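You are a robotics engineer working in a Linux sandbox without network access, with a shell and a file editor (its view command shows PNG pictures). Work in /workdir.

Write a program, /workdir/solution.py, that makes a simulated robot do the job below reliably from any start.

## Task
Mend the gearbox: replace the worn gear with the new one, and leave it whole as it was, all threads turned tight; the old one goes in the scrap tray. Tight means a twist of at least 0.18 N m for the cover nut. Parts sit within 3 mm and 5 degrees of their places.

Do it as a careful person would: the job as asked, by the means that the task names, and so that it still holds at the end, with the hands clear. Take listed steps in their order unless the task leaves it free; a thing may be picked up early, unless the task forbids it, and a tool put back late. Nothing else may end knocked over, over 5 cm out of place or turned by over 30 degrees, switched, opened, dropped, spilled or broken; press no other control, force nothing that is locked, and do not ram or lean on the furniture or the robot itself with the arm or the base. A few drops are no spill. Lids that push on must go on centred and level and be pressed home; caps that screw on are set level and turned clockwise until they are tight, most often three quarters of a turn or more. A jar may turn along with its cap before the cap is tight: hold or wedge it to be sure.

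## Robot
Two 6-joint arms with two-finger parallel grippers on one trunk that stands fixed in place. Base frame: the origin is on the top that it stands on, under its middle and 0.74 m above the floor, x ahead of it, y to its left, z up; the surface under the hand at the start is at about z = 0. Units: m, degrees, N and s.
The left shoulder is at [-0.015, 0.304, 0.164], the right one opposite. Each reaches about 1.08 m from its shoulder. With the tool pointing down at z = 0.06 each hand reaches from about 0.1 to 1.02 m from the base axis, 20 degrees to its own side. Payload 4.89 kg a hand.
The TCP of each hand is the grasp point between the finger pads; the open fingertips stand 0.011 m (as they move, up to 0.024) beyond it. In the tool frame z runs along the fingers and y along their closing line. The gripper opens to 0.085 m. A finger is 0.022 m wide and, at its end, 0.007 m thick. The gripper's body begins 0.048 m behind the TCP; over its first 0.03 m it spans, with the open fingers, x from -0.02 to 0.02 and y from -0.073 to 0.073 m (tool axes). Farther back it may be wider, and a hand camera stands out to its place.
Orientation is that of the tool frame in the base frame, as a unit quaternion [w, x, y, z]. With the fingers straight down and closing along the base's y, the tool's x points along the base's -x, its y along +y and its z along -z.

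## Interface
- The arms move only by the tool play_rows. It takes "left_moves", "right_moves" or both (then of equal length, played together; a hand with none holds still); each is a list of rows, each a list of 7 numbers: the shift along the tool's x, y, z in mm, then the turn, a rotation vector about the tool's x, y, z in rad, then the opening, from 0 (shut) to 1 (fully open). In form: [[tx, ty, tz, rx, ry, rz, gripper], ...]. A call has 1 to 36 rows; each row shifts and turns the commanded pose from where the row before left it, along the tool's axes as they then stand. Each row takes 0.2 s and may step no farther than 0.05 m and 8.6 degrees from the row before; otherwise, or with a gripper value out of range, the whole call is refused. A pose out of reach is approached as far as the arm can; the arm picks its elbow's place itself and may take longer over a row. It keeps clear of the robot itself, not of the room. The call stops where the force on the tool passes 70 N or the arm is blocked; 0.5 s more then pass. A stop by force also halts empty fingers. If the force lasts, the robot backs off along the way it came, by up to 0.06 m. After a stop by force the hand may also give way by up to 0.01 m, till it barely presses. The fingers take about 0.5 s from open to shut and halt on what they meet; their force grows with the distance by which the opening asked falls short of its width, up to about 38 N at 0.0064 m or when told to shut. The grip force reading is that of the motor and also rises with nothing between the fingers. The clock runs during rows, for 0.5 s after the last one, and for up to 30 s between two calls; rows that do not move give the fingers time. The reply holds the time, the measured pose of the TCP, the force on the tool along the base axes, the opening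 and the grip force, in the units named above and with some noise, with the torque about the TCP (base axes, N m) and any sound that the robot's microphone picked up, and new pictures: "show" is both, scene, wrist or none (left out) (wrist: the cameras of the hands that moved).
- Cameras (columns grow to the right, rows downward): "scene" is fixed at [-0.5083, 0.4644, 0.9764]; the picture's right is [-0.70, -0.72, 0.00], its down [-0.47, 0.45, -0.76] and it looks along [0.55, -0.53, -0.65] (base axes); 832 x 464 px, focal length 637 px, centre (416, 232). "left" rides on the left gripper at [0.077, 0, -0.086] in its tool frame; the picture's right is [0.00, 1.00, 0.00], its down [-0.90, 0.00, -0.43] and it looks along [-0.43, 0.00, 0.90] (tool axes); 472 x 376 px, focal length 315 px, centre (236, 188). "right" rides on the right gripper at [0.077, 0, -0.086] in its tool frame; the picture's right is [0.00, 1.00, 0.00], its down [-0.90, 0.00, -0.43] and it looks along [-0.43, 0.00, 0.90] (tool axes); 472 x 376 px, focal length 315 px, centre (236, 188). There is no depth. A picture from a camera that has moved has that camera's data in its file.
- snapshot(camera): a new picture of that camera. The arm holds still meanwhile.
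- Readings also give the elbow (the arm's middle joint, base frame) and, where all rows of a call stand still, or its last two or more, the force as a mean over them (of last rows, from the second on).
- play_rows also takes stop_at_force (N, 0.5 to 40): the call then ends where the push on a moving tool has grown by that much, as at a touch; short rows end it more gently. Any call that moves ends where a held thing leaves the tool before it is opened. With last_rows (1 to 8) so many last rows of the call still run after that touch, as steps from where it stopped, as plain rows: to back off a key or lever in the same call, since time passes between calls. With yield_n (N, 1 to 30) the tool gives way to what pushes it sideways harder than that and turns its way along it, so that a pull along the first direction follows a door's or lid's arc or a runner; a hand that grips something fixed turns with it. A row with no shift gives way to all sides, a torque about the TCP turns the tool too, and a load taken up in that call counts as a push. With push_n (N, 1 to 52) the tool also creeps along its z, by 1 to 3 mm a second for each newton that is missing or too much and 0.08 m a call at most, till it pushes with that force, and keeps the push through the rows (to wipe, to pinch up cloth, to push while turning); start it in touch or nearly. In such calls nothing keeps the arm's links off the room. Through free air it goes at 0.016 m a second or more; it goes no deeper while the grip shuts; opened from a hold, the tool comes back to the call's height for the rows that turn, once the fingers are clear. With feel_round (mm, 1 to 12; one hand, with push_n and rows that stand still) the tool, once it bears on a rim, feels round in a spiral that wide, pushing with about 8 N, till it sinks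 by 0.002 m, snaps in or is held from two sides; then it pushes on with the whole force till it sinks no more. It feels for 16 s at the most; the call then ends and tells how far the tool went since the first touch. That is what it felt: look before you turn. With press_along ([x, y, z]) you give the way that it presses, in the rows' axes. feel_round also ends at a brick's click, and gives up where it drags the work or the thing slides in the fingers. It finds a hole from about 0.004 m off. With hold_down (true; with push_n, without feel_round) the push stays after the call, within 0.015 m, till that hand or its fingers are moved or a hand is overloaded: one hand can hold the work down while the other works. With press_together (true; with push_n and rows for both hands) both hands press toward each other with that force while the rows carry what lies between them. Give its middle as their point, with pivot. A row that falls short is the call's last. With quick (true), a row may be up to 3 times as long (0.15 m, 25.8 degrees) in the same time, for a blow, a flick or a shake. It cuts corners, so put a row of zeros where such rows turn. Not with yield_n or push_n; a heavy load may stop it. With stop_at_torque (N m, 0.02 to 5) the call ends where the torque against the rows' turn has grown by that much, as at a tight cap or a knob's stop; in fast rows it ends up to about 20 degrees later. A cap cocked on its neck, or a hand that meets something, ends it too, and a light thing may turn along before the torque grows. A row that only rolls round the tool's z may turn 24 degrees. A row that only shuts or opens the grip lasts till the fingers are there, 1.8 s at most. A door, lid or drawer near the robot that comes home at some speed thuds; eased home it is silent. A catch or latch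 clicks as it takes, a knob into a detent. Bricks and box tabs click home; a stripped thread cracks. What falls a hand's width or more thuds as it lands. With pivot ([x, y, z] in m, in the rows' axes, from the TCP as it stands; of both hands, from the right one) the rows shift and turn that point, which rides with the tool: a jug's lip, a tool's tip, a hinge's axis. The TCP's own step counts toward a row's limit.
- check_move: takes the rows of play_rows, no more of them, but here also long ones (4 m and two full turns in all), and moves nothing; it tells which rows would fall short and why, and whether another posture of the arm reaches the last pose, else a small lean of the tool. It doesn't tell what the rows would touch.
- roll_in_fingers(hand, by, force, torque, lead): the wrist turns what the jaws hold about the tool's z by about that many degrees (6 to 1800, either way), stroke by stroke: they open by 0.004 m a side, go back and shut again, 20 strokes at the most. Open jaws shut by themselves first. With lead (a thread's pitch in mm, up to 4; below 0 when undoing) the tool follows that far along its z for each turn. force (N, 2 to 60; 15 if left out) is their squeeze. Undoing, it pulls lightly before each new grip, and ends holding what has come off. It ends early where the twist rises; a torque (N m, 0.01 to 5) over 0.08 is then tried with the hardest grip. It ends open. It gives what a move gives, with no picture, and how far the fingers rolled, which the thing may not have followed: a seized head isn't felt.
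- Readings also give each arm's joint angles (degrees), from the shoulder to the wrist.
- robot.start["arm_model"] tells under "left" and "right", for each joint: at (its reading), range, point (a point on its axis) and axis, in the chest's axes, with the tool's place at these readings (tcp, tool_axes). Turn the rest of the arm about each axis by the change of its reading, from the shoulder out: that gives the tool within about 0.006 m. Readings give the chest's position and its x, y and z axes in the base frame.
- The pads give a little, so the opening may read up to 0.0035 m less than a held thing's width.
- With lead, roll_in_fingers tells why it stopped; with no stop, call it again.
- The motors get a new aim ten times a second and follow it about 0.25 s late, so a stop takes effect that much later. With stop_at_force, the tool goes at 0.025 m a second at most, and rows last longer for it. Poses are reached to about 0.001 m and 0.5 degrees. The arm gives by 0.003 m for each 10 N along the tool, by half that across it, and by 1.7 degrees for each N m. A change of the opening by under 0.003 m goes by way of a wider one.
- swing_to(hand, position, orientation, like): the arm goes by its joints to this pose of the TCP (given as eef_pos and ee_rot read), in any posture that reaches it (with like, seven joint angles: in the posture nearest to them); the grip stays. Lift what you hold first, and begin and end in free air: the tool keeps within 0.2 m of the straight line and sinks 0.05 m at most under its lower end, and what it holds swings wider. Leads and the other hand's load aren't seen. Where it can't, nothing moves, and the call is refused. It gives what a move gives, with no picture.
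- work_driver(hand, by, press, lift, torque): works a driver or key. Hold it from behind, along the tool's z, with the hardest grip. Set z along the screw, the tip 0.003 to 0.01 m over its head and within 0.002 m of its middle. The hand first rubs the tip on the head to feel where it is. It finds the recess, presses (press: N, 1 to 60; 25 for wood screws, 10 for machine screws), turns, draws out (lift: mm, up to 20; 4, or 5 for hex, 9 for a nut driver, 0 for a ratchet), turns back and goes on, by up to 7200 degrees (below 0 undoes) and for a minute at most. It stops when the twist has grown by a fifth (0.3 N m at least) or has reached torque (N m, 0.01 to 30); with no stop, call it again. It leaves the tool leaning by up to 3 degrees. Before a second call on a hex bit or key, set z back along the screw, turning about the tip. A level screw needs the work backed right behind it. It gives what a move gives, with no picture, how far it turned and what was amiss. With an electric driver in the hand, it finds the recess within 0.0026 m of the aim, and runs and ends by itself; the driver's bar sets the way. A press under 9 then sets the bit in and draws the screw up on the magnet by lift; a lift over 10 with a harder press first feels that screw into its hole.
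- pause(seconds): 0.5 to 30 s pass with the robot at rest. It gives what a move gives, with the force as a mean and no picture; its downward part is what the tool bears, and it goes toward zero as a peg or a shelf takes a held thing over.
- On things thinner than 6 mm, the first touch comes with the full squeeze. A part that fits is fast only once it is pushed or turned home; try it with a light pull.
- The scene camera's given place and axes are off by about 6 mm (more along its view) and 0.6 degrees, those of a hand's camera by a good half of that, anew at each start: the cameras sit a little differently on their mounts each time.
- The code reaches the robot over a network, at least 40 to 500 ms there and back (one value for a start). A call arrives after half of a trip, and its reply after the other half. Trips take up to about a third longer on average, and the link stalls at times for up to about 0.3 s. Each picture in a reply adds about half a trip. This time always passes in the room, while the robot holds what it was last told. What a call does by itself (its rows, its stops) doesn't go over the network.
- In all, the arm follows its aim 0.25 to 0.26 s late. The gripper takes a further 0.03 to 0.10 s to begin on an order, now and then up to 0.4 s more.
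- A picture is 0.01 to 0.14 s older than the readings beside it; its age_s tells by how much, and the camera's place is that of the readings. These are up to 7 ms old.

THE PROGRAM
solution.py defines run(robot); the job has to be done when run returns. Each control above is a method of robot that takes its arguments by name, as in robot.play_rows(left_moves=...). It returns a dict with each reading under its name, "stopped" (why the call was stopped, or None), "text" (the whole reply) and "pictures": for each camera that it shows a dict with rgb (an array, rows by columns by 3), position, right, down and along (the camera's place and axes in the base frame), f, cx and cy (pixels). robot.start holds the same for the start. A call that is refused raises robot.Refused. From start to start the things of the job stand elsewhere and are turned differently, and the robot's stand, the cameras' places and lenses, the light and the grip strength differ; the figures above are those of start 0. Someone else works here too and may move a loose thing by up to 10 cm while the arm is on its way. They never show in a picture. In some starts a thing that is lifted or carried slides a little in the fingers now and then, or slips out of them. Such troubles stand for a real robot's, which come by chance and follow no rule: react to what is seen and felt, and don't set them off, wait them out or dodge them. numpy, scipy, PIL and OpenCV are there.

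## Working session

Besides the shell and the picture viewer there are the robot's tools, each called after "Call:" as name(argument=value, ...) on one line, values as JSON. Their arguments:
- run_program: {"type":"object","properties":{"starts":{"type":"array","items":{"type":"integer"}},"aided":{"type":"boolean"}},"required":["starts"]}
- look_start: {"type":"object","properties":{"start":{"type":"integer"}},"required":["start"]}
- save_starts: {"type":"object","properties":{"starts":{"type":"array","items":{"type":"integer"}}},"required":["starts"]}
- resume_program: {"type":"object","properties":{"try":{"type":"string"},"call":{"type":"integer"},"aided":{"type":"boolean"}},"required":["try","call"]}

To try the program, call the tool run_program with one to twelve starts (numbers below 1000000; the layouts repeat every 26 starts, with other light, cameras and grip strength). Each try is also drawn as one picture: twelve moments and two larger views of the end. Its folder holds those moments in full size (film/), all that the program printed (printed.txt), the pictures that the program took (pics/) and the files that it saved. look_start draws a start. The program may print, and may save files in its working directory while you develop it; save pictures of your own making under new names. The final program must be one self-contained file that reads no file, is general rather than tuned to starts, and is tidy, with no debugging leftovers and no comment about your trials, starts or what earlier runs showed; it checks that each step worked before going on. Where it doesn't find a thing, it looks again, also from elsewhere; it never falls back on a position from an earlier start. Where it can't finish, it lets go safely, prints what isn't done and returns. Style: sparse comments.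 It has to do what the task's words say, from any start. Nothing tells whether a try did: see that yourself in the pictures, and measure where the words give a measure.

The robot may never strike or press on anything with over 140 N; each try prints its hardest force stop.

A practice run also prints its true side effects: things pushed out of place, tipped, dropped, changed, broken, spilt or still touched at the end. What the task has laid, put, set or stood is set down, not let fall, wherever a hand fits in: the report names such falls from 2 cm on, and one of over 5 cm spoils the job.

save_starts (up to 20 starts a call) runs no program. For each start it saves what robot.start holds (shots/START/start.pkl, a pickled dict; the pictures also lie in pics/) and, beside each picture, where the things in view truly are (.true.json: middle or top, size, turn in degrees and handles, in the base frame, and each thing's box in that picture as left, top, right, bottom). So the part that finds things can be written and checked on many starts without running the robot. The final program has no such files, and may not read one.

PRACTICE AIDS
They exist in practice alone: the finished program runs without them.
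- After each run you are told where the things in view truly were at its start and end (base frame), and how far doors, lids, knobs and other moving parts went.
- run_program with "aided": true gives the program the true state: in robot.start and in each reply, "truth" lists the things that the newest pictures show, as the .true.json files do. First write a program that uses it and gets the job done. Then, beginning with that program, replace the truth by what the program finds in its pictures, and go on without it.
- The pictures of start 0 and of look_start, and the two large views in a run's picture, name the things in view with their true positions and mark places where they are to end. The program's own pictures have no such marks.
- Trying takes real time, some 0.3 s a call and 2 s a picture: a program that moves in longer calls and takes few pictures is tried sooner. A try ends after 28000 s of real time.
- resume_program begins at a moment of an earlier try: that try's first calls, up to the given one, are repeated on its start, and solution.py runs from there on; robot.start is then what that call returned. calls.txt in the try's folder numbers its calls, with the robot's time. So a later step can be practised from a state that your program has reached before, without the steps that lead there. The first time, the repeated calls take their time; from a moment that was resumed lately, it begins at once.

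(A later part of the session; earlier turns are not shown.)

```bash
cd /workdir; cat src/p4_job.py
```

```text
# ---------------------------------------------------------------- the job

VIEWPOINTS = [(0.16, -0.06), (0.26, 0.0), (0.14, -0.18)]
MAP_STEP = 0.005
MAP_X, MAP_Y = np.arange(-0.2, 0.5, MAP_STEP), np.arange(-0.45, 0.45, MAP_STEP)


class Job:
    def __init__(self, robot):
        self.nut, self.cover = Nut(), Cover()
        self.leaflet, self.box, self.scrap = Leaflet(), Box(self.cover), Tray('scrap tray', 'red')
        self.idler = Gear('idler', 'blue', 0.014, (0, 0, 0.028), STUD_TOP, 0.016)
        self.worn, self.new = (Gear(name, colour, 0.018, (-0.026, 0, 0.019), SHAFT_TOP, 0.012)
                               for name, colour in (('worn gear', 'brown'), ('new gear', 'white')))
        self.new.seated = False
        self.parts = [self.nut, self.cover, self.idler, self.worn, self.new]
        self.hands = [Hand(robot, 'left'), Hand(robot, 'right')]
        for hand, other in (self.hands, self.hands[::-1]):
            hand.other, hand.leaflet = other, self.leaflet
        self.Refused = robot.Refused
        self.bare = None
        self.doubtful = None
        self.undone = 0.0

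    @property
    def hand(self):
        """The hand at work; the other one is at rest."""
        return self.hands[0]

    def lying(self, *but):
        """The things that are known to be on the table."""
        things = [self.box, self.scrap] + [part for part in self.parts if not part.seated]
        return [thing for thing in things if thing.pose is not None and thing not in (*but, self.hand.load)]

    def use(self, hand):
        if hand is not self.hand:
            self.hand.retire()
            self.hands.reverse()

    # Looking

    def survey(self, viewpoint):
        """Looks all round from above, and notes the leaflet and where the table is bare."""
        hand, views, (x, y) = self.hand, [], viewpoint
        for tool in sorted(hand.unwound(poses([x, hand.side * y, SURVEY_HEIGHT], [0, 90, 180, 270])),
                           key=lambda tool: tool[3], reverse=bool(hand.pose[3] > 180)):
            if hand.go([tool], SHUT, must=False, show='wrist') is not None:
                views.append(hand.view())
        if not views:
            raise Trouble('the table cannot be surveyed')
        if hand.camera.wood is None:
            hand.camera.learn_wood(views)
        self.spot_leaflet(views)
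        wood, seen = top_view(views, 'wood', MAP_X, MAP_Y, 0)
        self.bare = np.where(seen > 0, wood > 0.4, False if self.bare is None else self.bare)
        return views

    def spot_leaflet(self, views):
        """Notes the leaflet's place, unless that would be where the arm or the gearbox is."""
        hand, before = self.hand, self.leaflet.pose
        if self.leaflet.spot(views, 0.25 if before is None else 0.2, near=before is not None):
            taken = hand.body(hand.pose[None], hand.width)[0][0]
            if self.box.pose is not None:
                taken = np.vstack([taken, self.box.pose[:3]])
            if self.leaflet.distance(taken).min() < 0.03:
                self.leaflet.pose = before

    def glance(self):
        """Looks where the leaflet stands now, unless it is far from the work."""
        if self.leaflet.pose is not None and self.leaflet.distance(self.box.pose[:3]) < 0.21:
            hand, (x, y) = self.hand, VIEWPOINTS[0]
            tools = poses([x, hand.side * y, SURVEY_HEIGHT], self.leaflet.pose[3] + np.array([180, 160, 200]))
            if hand.go(hand.unwound(tools), SHUT, must=False, show='wrist') is not None:
                self.spot_leaflet([hand.view()])

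    def masked(self, view, wanted):
        """The view without the things that could be taken for the wanted one."""
        view = copy.copy(view)
        for thing in (self.leaflet, *self.lying(wanted), *(part for part in self.parts if part.seated)):
            if thing.pose is not None and (thing is self.leaflet or thing.kind == wanted.kind):
                if not (thing is self.cover and thing.seated):
                    view.hide(thing.corners(thing.pose, 0.002))
        return view

    def look(self, tools, costs, avoid=None):
        """A view from the best of these poses, leaving out those near a heading; None if none is free."""
        hand = self.hand
        costs = costs + 10 * ramp(hand.leaflet_gap(tools, FULL_OPENING), 0.035, 0.015)
        if avoid is not None:
            costs = costs + 6 * ramp(np.abs(wrap(tools[:, 3] - avoid)), 150, 0)
        tools = hand.ranked(tools, FULL_OPENING, costs=costs)
        return None if hand.go(tools, FULL_OPENING, must=False, show='wrist') is None else hand.view()

    def inspect(self, thing):
        """Measures a thing from close by; gives the view that did it or None, and the views that did not."""
        own, other = (hand.ranked(thing.look_poses()[0], FULL_OPENING) for hand in self.hands)
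        if other and not own:
            self.use(self.hand.other)
        failed = []
        for _ in range(4):
            before, view = thing.pose.copy(), self.look(*thing.look_poses(), failed[0].heading if failed else None)
            if view is None:
                break
            if not thing.measure(masked := self.masked(view, thing)):
                failed.append(masked)
                if len(failed) == 2:
                    break
            elif apart(before, thing.pose) < 0.012 and abs(wrap(thing.pose[3] - before[3])) < 10:
                return view, failed
        return None, failed

    def sightings(self, thing):
        """Leaves the thing where it was last seen, then puts it at the likeliest places of further surveys."""
        last = thing.pose.copy()
        yield
        for viewpoint in VIEWPOINTS:
            views = [self.masked(view, thing) for view in self.survey(viewpoint)]
            for _ in range(3):
                if not thing.spot(views):
                    break
                for view in views:
                    view.hide(thing.corners(thing.pose))
                yield
            self.use(self.hand.other)
        thing.pose = last

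    def locate(self, thing):
        """Measures a thing, searching for it if need be and laying a tipped part level; gives the view of it."""
        last = thing.pose.copy()
        for _ in self.sightings(thing):
            view, failed = self.inspect(thing)
            if view is None and failed and thing in self.parts and apart(thing.pose, last) < 0.15:
                if thing.spot(failed, 0.04, near=True):
                    self.rescue(thing)
                    view, _ = self.inspect(thing)
            if view is not None:
                for part in self.parts:
                    if part.seated:
                        part.pose = part.seat_pose(self.box)
                return view
        raise Trouble(f'the {thing.name} is not to be found')

    def calibrate(self):
        """Finds how the camera sits on its mount from views of the cover's outline.

        That takes views from both sides, unless the other hand has measured the gearbox.
        """
        box, camera, views = self.box, self.hand.camera, []
        first = 1 if wrap(self.hand.pose[3] - box.pose[3]) > 0 else -1
        for side, rise in ((first, 0), (first, 0.08), (-first, 0.08), (-first, 0)):
            if view := self.look(*box.poses_across(side * rise / 2, COVER[3], 0.14 + rise, [side])):
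                views.append(view)
        both = len(views) > 2
        if box.spot(views, 0.03, near=True) if both else len(views) == 2 and self.hand.other.camera.calibrated:
            pose, fit = fit_outline(views, box.outline, box.pose, (0, 1, 3) if both else (), calibrate=True)
            if fit > 0.7:
                box.pose, box.score, camera.calibrated = pose, 1.0, True
                return
        camera.error, box.score = np.zeros(6), 0.0

    # Handling

    def grasps(self, hand, part, pose, seated):
        """TCP poses that hold the part at this pose, and which of them are free for the hand."""
        tools = hand.unwound(poses(pose[:3] + [0, 0, part.hold], part.headings(pose, seated)))
        things = self.lying(part, self.scrap, *([self.box] if seated else []))
        return tools, hand.room(tools, part.opening, None, things)

    def destinations(self, hand, part, place):
        if place is self.box:
            return self.grasps(hand, part, part.seat_pose(self.box), True)
        spots = placed(grid([0, -0.03, 0.03], [0, -0.03, 0.03], TRAY_FLOOR), self.scrap.pose)
        for spot in spots:
            tools, room = self.grasps(hand, part, np.r_[spot, 0], False)
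            if room.max() > 0.004:
                break
        return tools, room

    def choose(self, hand, part, tools, room, at_seat):
        """The free poses, best first; in the gearbox the fingers keep clear of the next gear's shaft."""
        askew = np.abs(wrap(tools[:, 3] - self.box.pose[3], 180)) / 30
        return hand.order(tools, room, askew if at_seat and part.kind == 'gear' else 0.0)

    def options(self, hand, part, place):
        """The hand's grasps of the part, and how much room each leaves here and at the place."""
        tools, room = self.grasps(hand, part, part.pose, part.seated)
        if place is not None:
            there = self.destinations(hand, part, place)[1]
            room = np.minimum(room, there if part is self.cover else there.max())
        return tools, room

    def approach(self, part, place):
        """Brings the better placed hand over the measured part; tells whether it can also reach the place."""
        self.glance()
        for tries in range(4):
            for goal in (place, None):
                own, other = (min(self.options(hand, part, goal)[1].max(), 0.012) for hand in self.hands)
                if max(own, other) > 0:
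                    break
            if other > 0 and (own <= 0 or other > own + 0.004):
                self.use(self.hand.other)
            self.locate(self.box if part.seated else part)
            tools = self.choose(self.hand, part, *self.options(self.hand, part, goal), part.seated)
            if self.hand.go(tools, part.opening, must=False) is not None:
                return goal is place
            if tries == 1 and not part.seated:
                self.rescue(part)
        raise Trouble(f'the {part.name} is out of reach')

    def grasp(self, part):
        hand, self.doubtful = self.hand, part
        goal = np.r_[part.pose[:3] + [0, 0, part.hold], hand.pose[3]]
        if part.kind == 'gear':
            hand.lower(goal + 0.008 * UP)
            hand.align(goal + 0.008 * UP)
            hand.settle(goal[2] - 0.004, 3)
            hand.play([hand.row((0, 0, -0.0018))])
        else:
            hand.lower(goal + 0.003 * UP)
            hand.align(goal)
        hand.grip(SHUT)
        if abs(hand.width - part.width + 0.001) > 0.004:
            raise Trouble(f'the fingers missed the {part.name}')
        self.doubtful = None

    def rim_grasps(self, hand, part, opening, lean):
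        """Free TCP poses with the fingertips round the part's rim, those farthest from other things first."""
        headings, slide = map(np.ravel, np.meshgrid(part.headings(part.pose, False), [0, -0.005, 0.005]))
        upright, hand.lean = hand.lean, lean
        tilt = np.sin(np.radians(lean))
        tips = part.pose[:3] + (slide + 0.008 * tilt)[:, None] * unit(headings) + [0, 0, 0.011 * tilt]
        tools = hand.unwound(poses(tips - finger_reach(opening) * hand.attitude(headings)[2], headings))
        gaps = hand.clearance(tools, opening, None, self.lying(part))
        costs = np.abs(slide) / 0.005 - np.minimum(gaps, 0.008) / 0.001
        tools = hand.order(tools, hand.room(tools, opening) - 0.004, costs)
        hand.lean = upright
        return tools

    def rescue(self, part):
        """Takes an awkwardly lying part by its rim, leaning the tool if need be, and sets it down in a better place."""
        rim = 2 * part.bounds[3]
        opening = rim + 0.02
        for lean, hand in product((0, 18, 35), self.hands):
            if tools := self.rim_grasps(hand, part, opening, lean):
                self.use(hand)
                hand.tip(lean)
                if (goal := hand.go(tools, opening, must=False)) is not None:
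                    break
                hand.tip(0)
        else:
            raise Trouble(f'the {part.name} is out of reach')
        hand.shift(goal, stop_at_force=4)
        hand.shift(hand.pose + (finger_reach(rim) - finger_reach(opening) + 0.0015) * UP)
        hand.grip(SHUT)
        if not 0.006 < hand.width < rim + 0.006:
            raise Trouble(f'the fingers missed the {part.name}')
        hand.take(part)
        if not hand.rise(TRAVEL_HEIGHT):
            raise Trouble(f'the {part.name} is caught')
        self.park(part)
        hand.tip(0)

    def lift(self, part):
        hand = self.hand
        hand.take(part)
        if not hand.rise(hand.pose[2] + (part.rest - part.seat[2] + 0.005 if part.seated else 0.01)):
            hand.release()
            raise Trouble(f'the {part.name} does not come off')
        part.seated = False

    def regrip(self, pose):
        hand = self.hand
        hand.grip(self.nut.opening)
        hand.roll(pose[3] - hand.pose[3])
        hand.align(pose)
        hand.grip(SHUT)
        if abs(hand.width - self.nut.width) > 0.004:
            raise Trouble('the fingers missed the cover nut')

    def unscrew(self):
        hand = self.hand
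        low, high = hand.stroke(self.nut.opening)
        start = self.nut.pose[:3] + [0, 0, self.nut.hold]
        while self.undone < 15 * 360:
            self.regrip(np.r_[start, low] + THREAD_PITCH * min(self.undone / 360, 7) * UP)
            hand.roll(high - low, lead=THREAD_PITCH)
            self.undone += high - low
            if not hand.tug():
                return
        raise Trouble('the cover nut does not come undone')

    def awkwardness(self, points):
        """The share of each point's surroundings that is off the table or out of both hands' reach."""
        xs, ys = MAP_X[::4], MAP_Y[::4]
        rooms = [hand.clearance(hand.unwound(poses(grid(xs, ys, 0.03), heading)), 0.04)
                 for hand in self.hands for heading in (0, 90, 180, 270)]
        table = grey_closing(self.bare[::4, ::4], 9)
        share = 1 - uniform_filter(1.0 * table * (np.max(rooms, 0) > 0.002).reshape(table.shape), 7)
        return map_coordinates(share, (points[:, :2] - [xs[0], ys[0]]).T / (4 * MAP_STEP), order=1, mode='nearest')

    def parking(self, part):
        """TCP poses that set the held part on bare table near the gearbox."""
        hand = self.hand
        cells = grid(MAP_X, MAP_Y, 0)
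        things = [thing for thing in (self.leaflet, *self.lying()) if thing.pose is not None]
        free = self.bare & (np.min([thing.distance(cells) for thing in things], 0) > 0.002).reshape(self.bare.shape)
        room = distance_transform_edt(np.pad(free, 1))[1:-1, 1:-1] * MAP_STEP
        tools = np.vstack([poses(cells[room.ravel() > 0.035][::3], heading) for heading in range(0, 360, 30)])
        rim = frame(part.bounds, 0, 0) if part is self.cover else circle(part.bounds[1])[0]
        points = tools[:, None, :3] + rim[:, :1] * unit(tools[:, 3:]) + rim[:, 1:2] * unit(tools[:, 3:] + 90)
        cell = np.moveaxis(points[..., :2] - [MAP_X[0], MAP_Y[0]], -1, 0) / MAP_STEP
        margin = map_coordinates(room, cell, order=1).min(1)
        costs = (np.hypot(*(tools[:, :2] - self.box.pose[:2]).T) / 0.1 + 2 * ramp(margin, 0.035, 0.01)
                 + 5 * self.awkwardness(tools))
        best = [i for i in np.argsort(costs) if margin[i] > 0.01][:2000]
        tools, costs = tools[best] + part.hold * UP, costs[best]
        either = [hand.other.room(hand.other.unwound(tools + [0, 0, 0, turn]), part.opening) for turn in (0, 180)]
        return hand.ranked(tools, hand.open_for(part), part, self.lying(), costs + (np.max(either, 0) < 0.005))

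    def set_down(self, part, tools):
        """Lowers the held part at the first of the poses that can be reached, and lets go once it stands."""
        hand = self.hand
        goal = hand.go(tools)
        if hand.shift(goal + 0.012 * UP, stop_at_force=6) or not hand.settle(goal[2] - 0.014):
            self.bare &= np.hypot(*np.meshgrid(MAP_X - hand.pose[0], MAP_Y - hand.pose[1], indexing='ij')) > 0.03
            raise Trouble(f'the {part.name} does not stand there')
        hand.release()

    def park(self, part):
        self.set_down(part, self.parking(part))

    def insert(self, part):
        """Lowers the held part over the stud or shaft, feeling for the hole if it does not slide on."""
        hand = self.hand
        tools, room = self.destinations(hand, part, self.box)
        if part is self.cover:
            room[np.abs(wrap(tools[:, 3] + hand.load_offset[3] - self.box.pose[3])) > 90] = -1
        if part is self.nut:
            room[tools[:, 3] < np.percentile(tools[room > 0, 3], 80)] = -1
        hand.go(self.choose(hand, part, tools, room, True))
        above = hand.tool_for(part.seat_pose(self.box)) + (part.rest - part.seat[2] + 0.007) * UP
        hand.lower(above)
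        hand.align(above)
        home, slack = (THREAD_START, 0.0025) if part is self.nut else (part.seat[2], 0.006)
        for feeling in (True, True, False):
            if not hand.settle(home + part.hold - 0.008, yield_n=1):
                break
            if hand.pose[2] < home + part.hold + slack:
                return
            if feeling:
                hand.play([hand.row()] * 2, push_n=6, feel_round=4)
        raise Trouble(f'the {part.name} does not go on')

    def start_thread(self):
        hand = self.hand
        low, high = hand.stroke(self.nut.opening)
        for _ in range(3):
            begin = hand.pose.copy()
            hand.roll(low - begin[3], push_n=5)
            self.undone -= begin[3] - low
            if hand.tug():
                return
            hand.settle(begin[2] - 0.003)
            self.regrip(np.r_[begin[:3], high])
        raise Trouble('the thread of the cover nut did not take')

    # Steps

    def fetch(self, part, place=None):
        """Takes the part in a hand that can reach the place, by way of the table if no hand reaches both."""
        for _ in range(2):
            direct = self.approach(part, place)
            self.grasp(part)
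            if part is self.nut and part.seated:
                self.unscrew()
            self.lift(part)
            if direct:
                return
            self.park(part)
        raise Trouble(f'no hand can bring the {part.name} to the {place.name}')

    def get_ready(self):
        for hand in self.hands:
            hand.shift(raised(hand.pose, SURVEY_HEIGHT), 0.04)
        self.hands.sort(key=lambda hand: hand.side * hand.pose[1])
        self.use(self.hand.other)

    def find_things(self):
        wanted = [self.box, self.scrap, self.new]
        for viewpoint in VIEWPOINTS:
            views = self.survey(viewpoint)
            for thing in wanted:
                thing.spot([self.masked(view, thing) for view in views], least=max(thing.score, 0.6))
            if all(thing.score > 0.7 for thing in wanted):
                break
        for thing in wanted:
            if thing.pose is None:
                self.use(self.hand.other)
                raise Trouble(f'the {thing.name} is not to be found')
        for part in self.parts[:4]:
            part.pose = part.seat_pose(self.box)

    def check_cameras(self):
        for hand in self.hands * 2:
            if not hand.camera.calibrated:
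                self.use(hand)
                self.find_things()
                self.calibrate()
        if not any(hand.camera.calibrated for hand in self.hands):
            raise Trouble('the cameras could not be checked')

    def take_off(self, part):
        if part.seated:
            self.fetch(part)
            self.park(part)

    def discard(self, part):
        if part.seated or self.scrap.distance(part.pose[:3]) > -0.01:
            self.fetch(part, self.scrap)
            self.set_down(part, self.hand.order(*self.destinations(self.hand, part, self.scrap)))
        self.locate(self.scrap)
        self.locate(part)
        if self.scrap.distance(part.pose[:3]) > -0.01:
            raise Trouble(f'the {part.name} is not in the scrap tray')

    def put_on(self, part):
        if not part.seated:
            self.locate(self.box)
            self.fetch(part, self.box)
            self.insert(part)
            if part is self.nut:
                self.start_thread()
            self.hand.release()
            part.seated = True
        if not part.in_seat(self.locate(self.box), self.box):
            self.doubtful = part
            raise Trouble(f'the {part.name} is not in its seat')

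    def tighten(self, nut):
        """Runs the nut down, then draws it up till three readings show it tight, pressing the gearbox to the table."""
        hand = self.hand
        self.approach(nut, None)
        start = nut.pose[:3] + [0, 0, nut.hold + 0.001]
        hand.lower(np.r_[start, hand.pose[3]] + 0.008 * UP)
        low, high = hand.stroke(nut.opening)
        twists = [0.0] * 3
        while twists[0] < TIGHT and self.undone > -1080:
            self.regrip(np.r_[start, high] + THREAD_PITCH * np.clip(self.undone / 360, 0, 7) * UP)
            if hand.roll(low + 60 - high, 23 if self.undone > 900 else 8, lead=THREAD_PITCH, stop_at_torque=0.12):
                level = hand.pose[2]
                for _ in range(14):
                    hand.roll(-4, push_n=14)
                    twists = sorted(twists + [hand.twist()])[-3:]
                    if twists[0] >= TIGHT or hand.pose[2] < level - 0.003:
                        break
                hand.ease()
            self.undone -= high - hand.pose[3]
        hand.grip(nut.opening)
        if twists[0] < TIGHT or self.undone > 900:
            raise Trouble('the cover nut does not draw the cover down')
        view = self.locate(self.box)
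        if not (nut.in_seat(view, self.box) and self.cover.in_seat(view, self.box)):
            raise Trouble('the gearbox is not whole')
        print(f'The cover nut is tight at {np.mean(twists):.2f} N m.')

    def clear_hand(self):
        """Gets the hand empty, up and upright, with what it held set down."""
        hand, part = self.hand, self.hand.load
        if part and (hand.lost() or not hand.rise(TRAVEL_HEIGHT)):
            hand.release()
            self.doubtful = part
        elif not part and hand.opening == SHUT and hand.pose[2] < TRAVEL_HEIGHT:
            hand.grip(min(hand.width + 0.014, FULL_OPENING))
        if not hand.rise(TRAVEL_HEIGHT):
            raise Trouble(f'the {hand.name} hand is caught')
        if hand.load:
            self.park(part)
        hand.tip(0)

    def recover(self):
        """Clears the hand and looks for the part that was lost or missed, which may also be in its seat."""
        missed = self.doubtful
        self.clear_hand()
        if part := self.doubtful:
            last = part.pose.copy()
            view = self.look(*self.box.look_poses()) if apart(last, self.box.pose) < 0.12 else None
            if view is not None:
                self.box.measure(self.masked(view, self.box))
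                part.seated = part.in_seat(view, self.box)
            self.locate(self.box if part.seated else part)
            self.doubtful = None
            if part is missed and not part.seated and apart(last, part.pose) < 0.004:
                self.rescue(part)

    def let_go(self):
        hand = self.hand
        with suppress(Trouble, self.Refused):
            self.clear_hand()
        with suppress(Trouble, self.Refused):
            if hand.load:
                hand.settle(hand.load.hold - 0.008)
                hand.release()
                hand.rise(TRAVEL_HEIGHT)

    def attempt(self, step, *args):
        for tries in range(6):
            try:
                if tries:
                    self.recover()
                return step(*args)
            except (Trouble, self.Refused) as trouble:
                print(f'Trouble: {trouble}.')
        raise Trouble('giving up')

    def run(self):
        steps = [('get the arms ready', self.get_ready), ('find the things', self.check_cameras)]
        steps += [(f'take off the {part.name}', self.take_off, part) for part in (self.nut, self.cover, self.idler)]
        steps += [('put the worn gear in the scrap tray', self.discard, self.worn)]
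        steps += [(f'put on the {part.name}', self.put_on, part)
                  for part in (self.new, self.idler, self.cover, self.nut)]
        steps += [('tighten the cover nut', self.tighten, self.nut)]
        try:
            while steps:
                self.attempt(*steps[0][1:])
                steps.pop(0)
            print('The gearbox is mended.')
        except Trouble:
            self.let_go()
            print('Not done: ' + '; '.join(step[0] for step in steps) + '.')


def run(robot):
    Job(robot).run()
```

```bash
cd /workdir; cp -r src dev/src_028pre; cat src/p3_hand.py
```

```text
# ---------------------------------------------------------------- arms

MAST = np.array([(-0.25 * z, 0, z) for z in np.arange(0, 1.1, 0.025)])
MAST_RADII = np.where(MAST[:, 2] < 0.02, 0.063, 0.046)
UPPER_ARM, FOREARM = 0.425, 0.392


class Hand:
    """One arm: its readings, a model of its bulk, and its moves."""

    def __init__(self, robot, name):
        self.robot, self.name = robot, name
        self.base = np.add(robot.start['chest position'], robot.start['arm_model'][name]['point'][0])
        self.side = np.sign(self.base[1])
        self.camera = Camera()
        self.other = self.leaflet = None
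        self.load = self.load_offset = self.load_width = None
        self.read(robot.start)
        self.opening, self.lean = self.width, 0.0
        self.way_to_rest = np.array([(0.27, 0, 0.42, 180), (0.2, 0, 0.62, 180), (0.1, 0.14, 0.69, 180),
                                     (-0.01, 0.16, 0.705, 180)]) * [1, self.side, 1, 1]
        self.rest, self.resting, self.ways_back = self.way_to_rest[-1], False, []
        # A wall may be close by: the arm keeps within its shoulder's width, or that at which it began.
        centres, radii, _ = self.body(self.pose[None], self.width)
        self.span = max(abs(self.base[1]) + 0.088, (self.side * centres[0, :, 1] + radii).max())

    def read(self, reply):
        w, x, y, z = reply[self.name + '_ee_rot']
        self.axes = Rotation.from_quat([x, y, z, w]).as_matrix()
        heading = np.degrees(np.arctan2(self.axes[1, 0], self.axes[0, 0]))
        self.pose = self.unwound(poses(reply[self.name + '_eef_pos'], heading))[0]
        self.width = reply[self.name + '_gripper_width']
        self.reply = reply

    # The arm's bulk

    def pan(self, tools):
        x, y = (tools[:, :2] - self.base[:2]).T
        return np.degrees(np.arctan2(-self.side * y, x) - np.arcsin(np.minimum(0.134 / np.hypot(x, y), 1)))

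    def unwound(self, tools):
        """The poses with their headings on the turn that the last joint can give."""
        middle = 180 - self.side * self.pan(tools)
        return np.column_stack([tools[:, :3], middle + wrap(tools[:, 3] - middle)])

    def attitude(self, headings):
        """The tool's x, y and z axes; a lean tips its top away from the camera's side."""
        cos, sin, _ = unit(self.lean)
        return cos * unit(headings) + sin * UP[:3], unit(headings - 90), sin * unit(headings) - cos * UP[:3]

    def body(self, tools, opening, load=None):
        """Spheres (centres, radii) that cover the arm at each pose, and whether its joints allow the pose."""
        up, (ahead, aside, down) = UP[:3], self.attitude(tools[:, 3])
        top = tools[:, :3] - 0.242 * down
        pan = self.pan(top)
        out, offset = unit(-self.side * pan), unit(-self.side * (pan + 90))
        link = self.side * np.cross(offset, down)
        wrist = top - 0.1 * link / np.linalg.norm(link, axis=1)[:, None]
        along, rise = ((wrist - self.base) * out).sum(1), wrist[:, 2] - self.base[2]
        span = np.hypot(along, rise)
        bend = np.arccos(np.clip((UPPER_ARM ** 2 + span ** 2 - FOREARM ** 2) / (2 * UPPER_ARM * span), -1, 1))
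        pitch = (np.arctan2(along, rise) - bend)[:, None]
        elbow = self.base + UPPER_ARM * (np.sin(pitch) * out + np.cos(pitch) * up)
        allowed = (span > 0.2) & (span < 0.805) & (along > 0.06) & (np.abs(tools[:, 3] - 180 + self.side * pan) < 168)

        base = np.broadcast_to(self.base, wrist.shape)
        shoulder, upper, fore = base + 0.138 * offset, elbow + 0.138 * offset, wrist - 0.127 * offset
        balls = [(base, 0.075), (base - 0.09 * up, 0.08), (shoulder, 0.075), (upper, 0.065),
                 (elbow + 0.027 * offset, 0.056), (fore, 0.06), (wrist, 0.047), ((fore + wrist) / 2, 0.045)]
        balls += [(shoulder + t * (upper - shoulder), 0.058) for t in np.linspace(0.15, 0.85, 6)]
        balls += [(elbow + t * (fore - elbow), 0.042) for t in np.linspace(0.15, 0.85, 6)]

        jaw, tip = opening / 2, 0.004 - finger_reach(opening)
        hand = [(0, 0, 0.07, 0.025), (0, 0, 0.115, 0.04), (0, 0, 0.165, 0.045), (0, 0, 0.245, 0.06),
                (-0.04, 0, 0.11, 0.022), (0.068, 0, 0.1, 0.026)]
        for s in (-1, 1):
            hand += [(-0.007, s * (jaw + 0.004), tip, 0.0045), (0.007, s * (jaw + 0.004), tip, 0.0045),
                     (0, s * (jaw + 0.007), tip + 0.018, 0.012), (0, s * (jaw + 0.016), 0.035, 0.017),
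                     (0, s * 0.048, 0.065, 0.024)]
        if load is not None:
            hand += [(x, y, 0.007 - load.hold, 0.007) for x, y, _ in frame(load.bounds, 0, -0.006)]
        balls += [(tools[:, :3] + x * ahead + y * aside - z * down, radius) for x, y, z, radius in hand]
        return np.stack([centre for centre, _ in balls], 1), np.array([radius for _, radius in balls]), allowed

    def clearance(self, tools, opening, load=None, things=()):
        """The least gap at each pose, with the other arm at rest; negative where the pose is ruled out."""
        centres, radii, allowed = self.body(tools, opening, load)
        centres, radii = centres[:, 2:], radii[2:]
        other, other_radii, _ = self.other.body(self.other.rest[None], FULL_OPENING)
        fixed, fixed_radii = np.vstack([other[0], MAST]), np.r_[other_radii + 0.015, MAST_RADII]
        gaps = [self.span - self.side * centres[..., 1], *(thing.distance(centres) for thing in things),
                (cdist(centres.reshape(-1, 3), fixed) - fixed_radii).min(1).reshape(-1, len(radii))]
        # The leaflet's place is rough, so a gap to it counts for less.
        leaflet = self.leaflet_gap(tools, opening, load)
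        return np.where(allowed, np.min([(np.min(gaps, 0) - radii).min(1), leaflet, leaflet / 4], 0), -1.0)

    def leaflet_gap(self, tools, opening, load=None):
        if self.leaflet.pose is None:
            return np.ones(len(tools))
        centres, radii, _ = self.body(tools, opening, load)
        return (self.leaflet.distance(centres) - radii - 0.01 * (radii > 0.02))[:, 2:].min(1)

    def room(self, tools, opening, load=None, things=()):
        """The least gap at each pose and on the way down to it."""
        return np.minimum(self.clearance(tools, opening, load, things), self.clearance(raised(tools), opening, load))

    def ranked(self, tools, opening, load=None, things=(), costs=0.0):
        tools = self.unwound(tools)
        return self.order(tools, self.room(tools, opening, load, things), costs)

    def order(self, tools, room, costs=0.0):
        """The free poses among these, the roomy ones that need little turning first."""
        costs = costs + np.abs(tools[:, 3] - self.pose[3]) / 180 + 2 * ramp(room, 0.015, 0.0)
        return [tools[i] for i in np.argsort(costs, kind='stable') if room[i] > 0]

    def tightness(self, corners, opening):
        """By how much a way is narrower than its ends make it; infinite if it is blocked.

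        The leaflet slides at a touch, so the way also has to lead away from it at once, and to it only at the last.
        """
        path = np.vstack([np.linspace(a, b, 2 + int(np.abs((b - a) / [0.012, 0.012, 0.012, 8]).max()))
                          for a, b in zip(corners, corners[1:])])
        room = self.clearance(path, opening, self.load)
        if room[np.argmax(room > 0):].min() <= 0 or room.min() < min(room[0], 0) - 0.003:
            return np.inf
        gap = self.leaflet_gap(path, opening, self.load)
        swept = np.cumsum(np.linalg.norm(np.diff(path, axis=0, prepend=path[:1]) * [1, 1, 0, 0.001], axis=1))
        wanted = np.minimum(gap[0] + swept / 3, gap[-1] + (swept[-1] - swept) / 3)
        return max(min(room[0], room[-1], 0.01) - room.min(), (np.minimum(wanted, 0.035) - gap).max())

    def ways(self, goal):
        """Corners of ways to the goal that pass over the low things, the plain ones first."""
        xs = (0.15, 0.22, 0.3)
        for height in (TRAVEL_HEIGHT, 0.14, 0.2, 0.27, 0.35):
            first, last = raised(self.pose, height), raised(goal, height)
            middle = (first + last) / 2
            detours = [[]] + [[np.r_[x, y, middle[2:]]] for y in (middle[1], 0) for x in xs]
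            detours += [[np.r_[x, first[1:]], np.r_[x, last[1:]]] for x in xs[:2]]
            detours += [[np.r_[x, -0.1 * self.side, end[2:]] for end in (first, last)] for x in xs]
            if self.load:
                # A load is turned over the table rather than over the gearbox.
                detours.insert(0, [np.r_[last[:3], first[3]] if goal[2] < 0.04 else np.r_[first[:3], last[3]]])
            for detour in detours:
                yield np.array([first, *detour, last, goal])

    def route(self, goal, opening):
        """Corners of a free way to the goal, or None."""
        best, least = None, np.inf
        for corners in self.ways(goal):
            tightness = self.tightness([self.pose, *corners], opening)
            if tightness < 0.002:
                return corners
            if tightness < least - 0.001:
                best, least = corners, tightness
        return best

    # Moves

    def row(self, shift=(0, 0, 0), turn=(0, 0, 0)):
        return [*map(float, np.multiply(shift, 1000)), *map(float, turn), min(self.opening / FULL_OPENING, 1.0)]

    def rows(self, corners, step=0.045, turn=8.0):
        """Rows along straight lines through the corners, which also level the tool."""
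        rows, pose, axes = [], self.pose, self.axes
        for corner in corners:
            count = int(np.ceil(max(np.linalg.norm(corner[:3] - pose[:3]) / step, abs(corner[3] - pose[3]) / turn)))
            for ahead in np.linspace(pose, corner, count + 1)[1:]:
                aim = np.column_stack(self.attitude(ahead[3]))
                swing = Rotation.from_matrix(axes.T @ aim).as_rotvec()
                swing *= min(1.0, np.radians(turn + 0.5) / max(np.linalg.norm(swing), 1e-9))
                rows.append(self.row(axes.T @ (ahead[:3] - pose[:3]), swing))
                pose, axes = ahead, axes @ Rotation.from_rotvec(swing).as_matrix()
        return rows or [self.row()]

    def play(self, rows, **options):
        """Plays the rows and tells why they were stopped, if they were."""
        for i in range(0, len(rows), 36):
            last = i + 36 >= len(rows)
            self.read(self.robot.play_rows(**{self.name + '_moves': rows[i:i + 36]},
                                           **{k: v for k, v in options.items() if last or k != 'show'}))
            if self.load and self.lost():
                raise Trouble(f'the {self.load.name} slipped out of the fingers')
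            if self.reply['stopped']:
                break
        return self.reply['stopped']

    def go(self, goals, opening=None, must=True, **options):
        """Goes to the first goal to which there is a free way, but no lower than the travel height; gives that goal."""
        if self.resting:
            self.play(self.rows(self.way_to_rest[-2::-1]))
            self.resting = False
        opening = self.opening if opening is None else opening
        for goal in goals[:8]:
            corners = self.route(goal, max(opening, self.width))
            if corners is None:
                continue
            if 'fall short' in self.robot.check_move(**{self.name + '_moves': self.rows(corners, 1.0, 60)})['text']:
                continue
            corners = raised(corners)
            step = 0.03 if self.load else 0.045
            rise = self.rows(corners[:1], step) if corners[0, 2] > self.pose[2] else []
            self.opening, halt = opening, [self.row()] if rise else []
            stop = self.play(rise + halt + self.rows(corners, step)[len(rise):] + [self.row()], **options)
            if stop or np.linalg.norm(self.pose[:3] - corners[-1, :3]) > 0.015:
                raise Trouble(f'the {self.name} hand did not get there ({stop})')
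            self.ways_back = self.ways_back + [corners[::-1]] if goal[2] < SURVEY_HEIGHT else []
            return goal
        if len(goals) and self.back_out():
            return self.go(goals, opening, must, **options)
        if must:
            raise Trouble(f'the {self.name} hand has no free way')
        return None

    def back_out(self):
        """Goes back along the last way down here; tells whether there was one, and it is still free."""
        if not self.ways_back:
            return False
        corners = [raised(self.pose), *self.ways_back.pop()]
        return self.tightness([self.pose, *corners], self.width) < np.inf and not self.play(self.rows(corners, 0.03))

    def retire(self):
        self.go(self.way_to_rest[:1], FULL_OPENING)
        stop = self.play(self.rows(self.way_to_rest[1:]))
        self.resting = True
        if stop:
            raise Trouble(f'the {self.name} arm did not get out of the way ({stop})')

    def tip(self, lean):
        """Changes the tool's lean, high over the table."""
        if lean != self.lean:
            self.go(self.way_to_rest[:1])
            count = int(np.ceil(abs(lean - self.lean) / 8))
            self.lean, turn = lean, np.radians(lean - self.lean) / count
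            self.play([self.row(turn=(0, turn, 0))] * count)

    def shift(self, goal, step=0.02, **options):
        return self.play(self.rows([np.array(goal, float)], step), **options)

    def lower(self, goal):
        if self.shift(goal, stop_at_force=6):
            raise Trouble(f'something is in the way of the {self.name} hand')

    def rise(self, height):
        """Goes straight up with a light pull at most; tells whether it got there."""
        return self.pose[2] > height - 0.003 or not self.shift(raised(self.pose, height), stop_at_force=9)

    def align(self, goal, tolerance=0.0005):
        for _ in range(4):
            if apart(self.pose, goal) < tolerance and abs(self.pose[2] - goal[2]) < 0.0015:
                break
            self.shift(goal)

    def roll(self, angle, step=23.0, lead=0.0, **options):
        count = int(np.ceil(abs(angle) / step))
        if abs(angle) > 0.5:
            row = self.row((0, 0, -lead * angle / count / 360), (0, 0, -np.radians(angle / count)))
            return self.play([row] * count, **options)

    def stroke(self, opening):
        """The lowest and highest heading to which the tool can roll where it is."""
        ends = []
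        for way in (-5, 5):
            tools = poses(self.pose[:3], self.pose[3] + way * np.arange(72))
            free = np.r_[True, self.clearance(tools[1:], opening) > 0]
            ends.append(tools[max(np.argmin(free) - 2, 0), 3])
        return ends

    def grip(self, opening):
        self.opening = opening
        self.play([self.row()] * 2)

    def settle(self, lowest, force=4.0, **options):
        """Creeps down till the tool bears on something; tells whether it does above the lowest height."""
        while self.pose[2] > lowest:
            before = self.pose[2]
            self.play([self.row()] * int(np.clip((before - lowest) / 0.0014, 3, 14)), push_n=force, **options)
            if before - self.pose[2] < 0.0005 or self.force()[2] > 0.6 * force:
                return True
        return False

    def ease(self):
        """Takes the push off what the tool bears on."""
        if (push := self.force()[2]) > 1.5:
            self.play([self.row((0, 0, -0.0007 - 0.0003 * min(push, 15)))])

    def tug(self):
        """Pulls up lightly, and tells whether what the fingers hold is fast."""
        level = self.pose[2]
        for _ in range(4):
            self.play([self.row((0, 0, -0.0018))] + [self.row()] * 3)
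            if self.force()[2] < -1.5 or self.pose[2] > level + 0.0013:
                break
        return self.force()[2] < -1.5

    def take(self, part):
        along = (part.pose[:3] - self.pose[:3]) @ unit(self.pose[3])
        turn = 180 * np.round((part.pose[3] - self.pose[3]) / 180)
        self.load, self.load_offset, self.load_width = part, np.array([along, 0, -part.hold, turn]), self.width

    def lost(self):
        return self.width < 0.5 * self.load_width

    def tool_for(self, pose):
        """The TCP's pose, at its present heading, that has the load at this place."""
        return np.r_[pose[:3] - spin(self.pose[3]) @ self.load_offset[:3], self.pose[3]]

    def open_for(self, part):
        return max(part.opening, self.width + 0.01)

    def release(self):
        part, self.load = self.load, None
        part.pose = np.r_[placed(self.load_offset[:3], self.pose)[:2], 0, self.pose[3] + self.load_offset[3]]
        self.ease()
        self.grip(self.open_for(part))

    def force(self):
        return np.array(self.reply.get(self.name + '_mean force') or self.reply[self.name + '_force'])

    def twist(self):
        """The torque against a clockwise turn."""
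        return self.reply[self.name + '_ft_torque'][2]

    def view(self):
        return View(self.camera, self.reply['pictures'][self.name], self.pose, self.width)
```

```bash
cd /workdir; cat src/p1_vision.py
```

```text
"""Mends the gearbox: the worn gear goes to the scrap tray, the new one on its shaft.

Lengths are in metres and angles in degrees. The tool points down, but for a hand's lean, so its
pose is (x, y, z, heading), the heading being the direction from the TCP to the hand's camera.
A thing's pose is that of its underside. The gearbox's frame is centred on the stud, with x
pointing away from the motor.
"""
import copy
from contextlib import suppress
from itertools import product

import cv2
import numpy as np
from scipy.ndimage import distance_transform_edt, grey_closing, map_coordinates, uniform_filter
from scipy.optimize import least_squares
from scipy.spatial.distance import cdist
from scipy.spatial.transform import Rotation

CAMERA_PLACE = np.array([0.077, 0.0, -0.086])
CAMERA_AXES = np.array([[0, 1, 0], [-0.9027, 0, -0.4303], [-0.4303, 0, 0.9027]]).T
SHUT, FULL_OPENING = 0.0, 0.085
TRAVEL_HEIGHT, SURVEY_HEIGHT = 0.1, 0.38
UP = np.array([0, 0, 1.0, 0])
ANY_HEADING = np.arange(0.0, 360, 15)

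PLATE = (-0.116, 0.080, -0.038, 0.038)
COVER = (-0.069, 0.069, -0.028, 0.028)
TRAY = (-0.065, 0.065, -0.065, 0.065)
PLATE_TOP, SHAFT_TOP, STUD_TOP, TRAY_FLOOR = 0.012, 0.041, 0.057, 0.004
THREAD_START, THREAD_PITCH = 0.053, 0.001
TIGHT = 0.26


class Trouble(Exception):
    """A step that did not work."""


def unit(angle):
    a = np.radians(angle)
    return np.stack([np.cos(a), np.sin(a), np.zeros_like(a)], -1)


def spin(angle):
    return np.column_stack([unit(angle), unit(angle + 90), [0, 0, 1]])


def wrap(angle, period=360):
    return (angle + period / 2) % period - period / 2


def ramp(value, low, high):
    return np.clip((value - low) / (high - low), 0, 1)


def apart(a, b):
    return np.hypot(a[0] - b[0], a[1] - b[1])


def placed(points, pose):
    return np.asarray(points) @ spin(pose[3]).T + pose[:3]


def poses(points, headings):
    points, headings = np.broadcast_arrays(np.atleast_2d(points), np.reshape(headings, (-1, 1)))
    return np.column_stack([points, headings[:, 0]])


def raised(tools, height=TRAVEL_HEIGHT):
    return np.maximum(tools, [-np.inf, -np.inf, height, -np.inf])


def grid(xs, ys, z):
    return np.array([(x, y, z) for x in xs for y in ys], float)


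def circle(radius, z=0.0, count=16):
    """Points on a circle, and their outward normals."""
    normals = unit(np.arange(count) * 360 / count)
    return radius * normals + [0, 0, z], normals


def rectangle(bounds, z=0.0, grow=0.0, step=0.003):
    """Points on a rectangle's sides, and their outward normals."""
    x0, x1, y0, y1 = np.add(bounds, [-grow, grow, -grow, grow])
    xs, ys = (np.linspace(a, b, 2 * round((b - a) / step) + 1)[1::2] for a, b in ((x0, x1), (y0, y1)))
    sides = [grid([x1], ys, z), grid(xs, [y1], z), grid([x0], ys, z), grid(xs, [y0], z)]
    normals = [np.tile(unit(90 * i), (len(side), 1)) for i, side in enumerate(sides)]
    return np.vstack(sides), np.vstack(normals)


def frame(bounds, z, grow):
    return rectangle(bounds, z, grow, 0.018)[0]


def finger_reach(width):
    return np.interp(width, [0.026, 0.04, 0.056, 0.069, 0.085], [0.024, 0.023, 0.02, 0.0167, 0.011])


# ---------------------------------------------------------------- pictures

class Camera:
    """What is learned about a hand's camera: how it sits, and the table's colour in it."""

    def __init__(self):
        self.error = np.zeros(6)
        self.calibrated = False
        self.wood = None

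    def learn_wood(self, views):
        logs = np.vstack([view.logs[view.clear][::7] for view in views])
        logs = logs[logs[:, 2] > np.percentile(logs[:, 2], 90) - 0.7]
        edges = np.arange(-0.1, 0.7, 0.01)
        density = cv2.GaussianBlur(np.histogram2d(*logs[:, :2].T, (edges, edges))[0], (0, 0), 2.5)
        red, green = np.meshgrid(edges[1:], edges[1:], indexing='ij')
        density *= np.exp(-((red - 0.19) ** 2 + (green - 0.3) ** 2) / (2 * 0.09 ** 2))
        peak = np.array([red.flat[density.argmax()], green.flat[density.argmax()]])
        self.wood = np.median(logs[np.abs(logs[:, :2] - peak).max(1) < 0.06], 0)


class View:
    """A picture from a hand's camera, with the pixels that the fingers and their load leave clear."""

    def __init__(self, camera, picture, tool, width):
        self.camera, tcp, self.heading = camera, tool[:3], tool[3]
        self.rgb = picture['rgb'].astype(np.float32)
        self.focal = picture['f']
        self.centre = np.array([picture['cx'], picture['cy']]) - 0.5
        self.axes = np.column_stack([picture['right'], picture['down'], picture['along']])
        self.origin = tcp + self.axes @ CAMERA_AXES.T @ CAMERA_PLACE
        r, g, b = cv2.split(np.log(cv2.GaussianBlur(self.rgb, (0, 0), 0.8) + 4))
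        self.logs = cv2.merge([r - g, g - b, g])
        self.clear = np.ones(g.shape, bool)
        jaw, tip = width / 2, finger_reach(width)
        for side in (-1, 1):
            sections = [grid([-x, x], side * np.array(ys), z) for x, ys, z in (
                (0.014, (jaw - 0.005, jaw + 0.013), tip + 0.005), (0.014, (jaw - 0.005, jaw + 0.025), tip - 0.035),
                (0.018, (jaw / 2 - 0.005, 0.078), -0.05))]
            for pair in (sections[:2], sections[1:]):
                self.hide(tcp + np.vstack(pair) @ CAMERA_AXES @ self.axes.T)

    def hide(self, corners):
        corners = corners[(corners - self.origin) @ self.axes[:, 2] > 0.005]
        if len(corners) > 2:
            hull = cv2.convexHull(self.pixels(corners).astype(np.int32))
            self.clear = self.clear & (cv2.fillConvexPoly(np.ones(self.clear.shape, np.uint8), hull, 0) > 0)

    def pixels(self, points, error=None):
        error = self.camera.error if error is None else error
        local = ((points - self.origin) @ self.axes - error[3:]) @ Rotation.from_rotvec(error[:3]).as_matrix()
        return self.centre + self.focal * local[..., :2] / np.maximum(local[..., 2:], 1e-3)

    def sample(self, image, pixels):
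        return map_coordinates(image, [pixels[..., 1], pixels[..., 0]], np.float32, order=1)

    def sees(self, pixels):
        return self.sample(self.clear.astype(np.float32), pixels) > 0.99

    def coolness(self):
        """How much bluer than the table each pixel is, allowing for shade being warmer."""
        return ((self.camera.wood - self.logs) @ [1, 1, 0.28]).astype(np.float32)

    def colour(self, name):
        """How well each pixel fits a material, judged against the table's colour."""
        if name.startswith('not '):
            return 1 - self.colour(name[4:])
        rg, gb, light = cv2.split((self.logs - self.camera.wood).astype(np.float32))
        if name == 'yellow':
            return ramp(gb, 0.18, 0.34) * ramp(rg - 0.15 * gb, 0.22, 0.12)
        if name == 'red':
            return ramp(rg - 0.7 * np.maximum(gb, 0), 0.15, 0.3)
        if name == 'blue':
            return ramp(-rg - gb, 0.6, 0.85)
        if name == 'wood':
            return (ramp(np.abs(rg - 0.3 * gb), 0.11, 0.06) * ramp(gb, -0.17, -0.1) * ramp(gb, 0.28, 0.18)
                    * ramp(light, -1.1, -0.8))
        if name == 'grey':
            return ramp(-rg - gb, 0.12, 0.26) * ramp(-rg - gb, 0.85, 0.6) * ramp(light, -1.5, -1.1)
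        cool = self.coolness()
        if name == 'paper':
            return ramp(cool, 0.06, 0.13)
        around = (cv2.medianBlur(np.clip(128 + 100 * light, 0, 255).astype(np.uint8), 91) - 128.0) / 100
        if name == 'white':
            return ramp(cool, 0.08, 0.15) * ramp(cool, 0.5, 0.38) * ramp(light - around, 0.0, 0.14)
        return ramp(cool, -0.04, -0.12) * ramp(cool, -0.45, -0.35) * ramp(around - light, 0.05, 0.18)

    def tint(self, name):
        """An image that falls off where the material ends."""
        rg, gb, _ = self.camera.wood
        r, g, b = cv2.split(cv2.GaussianBlur(self.rgb, (0, 0), 0.6))
        if name == 'grey':
            return 60 * np.log(b + 8) - 90 * np.log(r + 8)
        return g - b * np.exp(gb) if name == 'yellow' else r * np.exp(-rg - 0.1) - g


def top_view(views, colour, xs, ys, z):
    """Mean of a colour over the views on a level grid (0 where unseen), and where it is seen."""
    points = np.stack([*np.meshgrid(xs, ys, indexing='ij'), np.full((len(xs), len(ys)), z)], -1)
    total, seen = 0, 0
    for view in views:
        pixels = view.pixels(points)
        visible = view.sees(pixels)
        total, seen = total + visible * view.sample(view.colour(colour), pixels), seen + visible
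    return np.stack([total / np.maximum(seen, 1), seen > 0]).astype(np.float32)


def match(views, pattern, centre, span, yaws, step):
    """Best score and (x, y, yaw) of a pattern, a list of (colour, points), around a place."""
    pad = int(max(np.hypot(*points[:, :2].T).max() for _, points in pattern) / step) + 2
    count = int(span / step)
    xs, ys = (c + step * np.arange(-count - pad, count + pad + 1) for c in centre[:2])
    maps = {key: top_view(views, key[0], xs, ys, key[1])
            for key in {(colour, z) for colour, points in pattern for z in points[:, 2]}}
    size, best = 2 * count + 1, (0.0, (0.0, 0.0, 0.0))
    for yaw in yaws:
        shares = []
        for colour, points in pattern:
            cells = np.round((points @ spin(yaw).T)[:, :2] / step).astype(int) + pad
            total, seen = sum(maps[colour, z][:, i:i + size, j:j + size] for (i, j), z in zip(cells, points[:, 2]))
            shares.append(total / np.maximum(seen, 0.5 * len(points)))
        score = cv2.GaussianBlur((np.min(shares, 0) + np.mean(shares, 0)) / 2, (3, 3), 0)
        i, j = np.unravel_index(score.argmax(), score.shape)
        if score[i, j] > best[0]:
            best = (score[i, j], (xs[i + pad], ys[j + pad], yaw))
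    return best


def find_edges(view, outline, pose, reach):
    """Where an outline's far-side edges lie in a view, within so many pixels of where they are expected."""
    colour, points, normals = outline
    world, outward = placed(points, pose), normals @ spin(pose[3]).T
    pixels = view.pixels(world)
    tangent = view.pixels(world + 1e-4 * np.cross([0, 0, 1], outward)) - pixels
    tangent /= np.linalg.norm(tangent, axis=1)[:, None]
    across = tangent[:, ::-1] * [-1, 1]
    offsets = np.arange(-reach - 4, reach + 4.1, 0.5)
    lines = pixels[:, None] + offsets[:, None] * across[:, None]
    usable = (((view.origin - world) * outward).sum(1) < 0) & view.sees(lines[:, 0]) & view.sees(lines[:, -1])
    band = np.stack([lines + k * tangent[:, None] for k in (-1.5, 0, 1.5)])
    material, tint = (view.sample(image, band).mean(0) for image in (view.colour(colour), view.tint(colour)))
    slope = tint[:, 7:-9] - tint[:, 9:-7]
    strength = slope * ramp(material[:, :-16], 0.1, 0.5) * ramp(material[:, 16:], 1.1, 0.5)
    rows, peak = np.arange(len(points)), np.clip(strength.argmax(1), 1, strength.shape[1] - 2)
    before, middle, after = (slope[rows, peak + k] for k in (-1, 0, 1))
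    shift = np.clip((after - before) / np.maximum(2 * (2 * middle - before - after), 1e-6), -1, 1)
    edges = pixels + (offsets[peak + 8] + shift / 2)[:, None] * across
    found = usable & (strength[rows, peak] > 1.5)
    return points[found], normals[found], edges[found], across[found], usable.sum()


def fit_outline(views, outline, pose, free=(0, 1, 3), calibrate=False):
    """Refines a pose on the outline's edges; also tells how well they bear it out, from 0 to 1."""
    pose, free, camera = np.array(pose, float), list(free), views[0].camera
    pose_scale, error_scale = np.array([0.01, 0.01, 0.01, 10.0])[free], np.repeat([0.007, 0.004], 3)

    def unpack(values):
        moved = pose.copy()
        moved[free] += values[1:1 + len(free)] * pose_scale
        return moved, values[1 + len(free):] * error_scale if calibrate else camera.error

    def misfit(values):
        moved, error = unpack(values)
        swell = 0.0002 * values[0]
        gaps = [((view.pixels(placed(points + swell * normals, moved), error) - edges) * across).sum(1)
                for view, (points, normals, edges, across, _) in zip(views, found)]
        return np.concatenate(gaps + [0.3 * values])

    for reach in (20, 12, 6, 4, 3) if calibrate else (10, 5, 3, 3):
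        found = [find_edges(view, outline, pose, reach) for view in views]
        start = np.r_[np.zeros(1 + len(free)), camera.error / error_scale if calibrate else []]
        result = least_squares(misfit, start, loss='cauchy', f_scale=reach / 6)
        pose, camera.error = unpack(result.x)
    good = np.vstack([edges[1] for edges in found])[np.abs(result.fun[:-len(start)]) < 1]
    support = (good[:, :2] ** 2).sum(0) / (0.4 * (outline[2][:, :2] ** 2).sum(0))
    return pose, min(len(good) / max(sum(edges[4] for edges in found), 1), *support)


def fit_teeth(view, centre, span):
    """Centre of a level 40-tooth gear whose top face is at the given height, and how plainly it shows."""
    ring = circle(0.0198, count=160)[0]
    wave = np.exp(0.5j * np.pi * np.arange(160))
    r, g, b = cv2.split(np.log(view.rgb + 8))
    for step in (0.0008, 0.0002, 0.00005):
        offsets = np.arange(-span, span + step / 2, step)
        centres = centre + grid(offsets, offsets, 0)
        pixels = view.pixels(centres[:, None] + ring)
        seen, strength = view.sees(pixels), 0
        for image in (g, r - b):
            rings = view.sample(image, pixels)
            rings = np.tanh((rings - (np.roll(rings, 2, 1) + np.roll(rings, -2, 1)) / 2) / 0.15) * seen
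            strength = np.maximum(strength, np.abs(rings @ wave) / np.sqrt(80 * ((rings ** 2).sum(1) + 8)))
        centre, span = centres[strength.argmax()], step
    return centre, strength.max()
```

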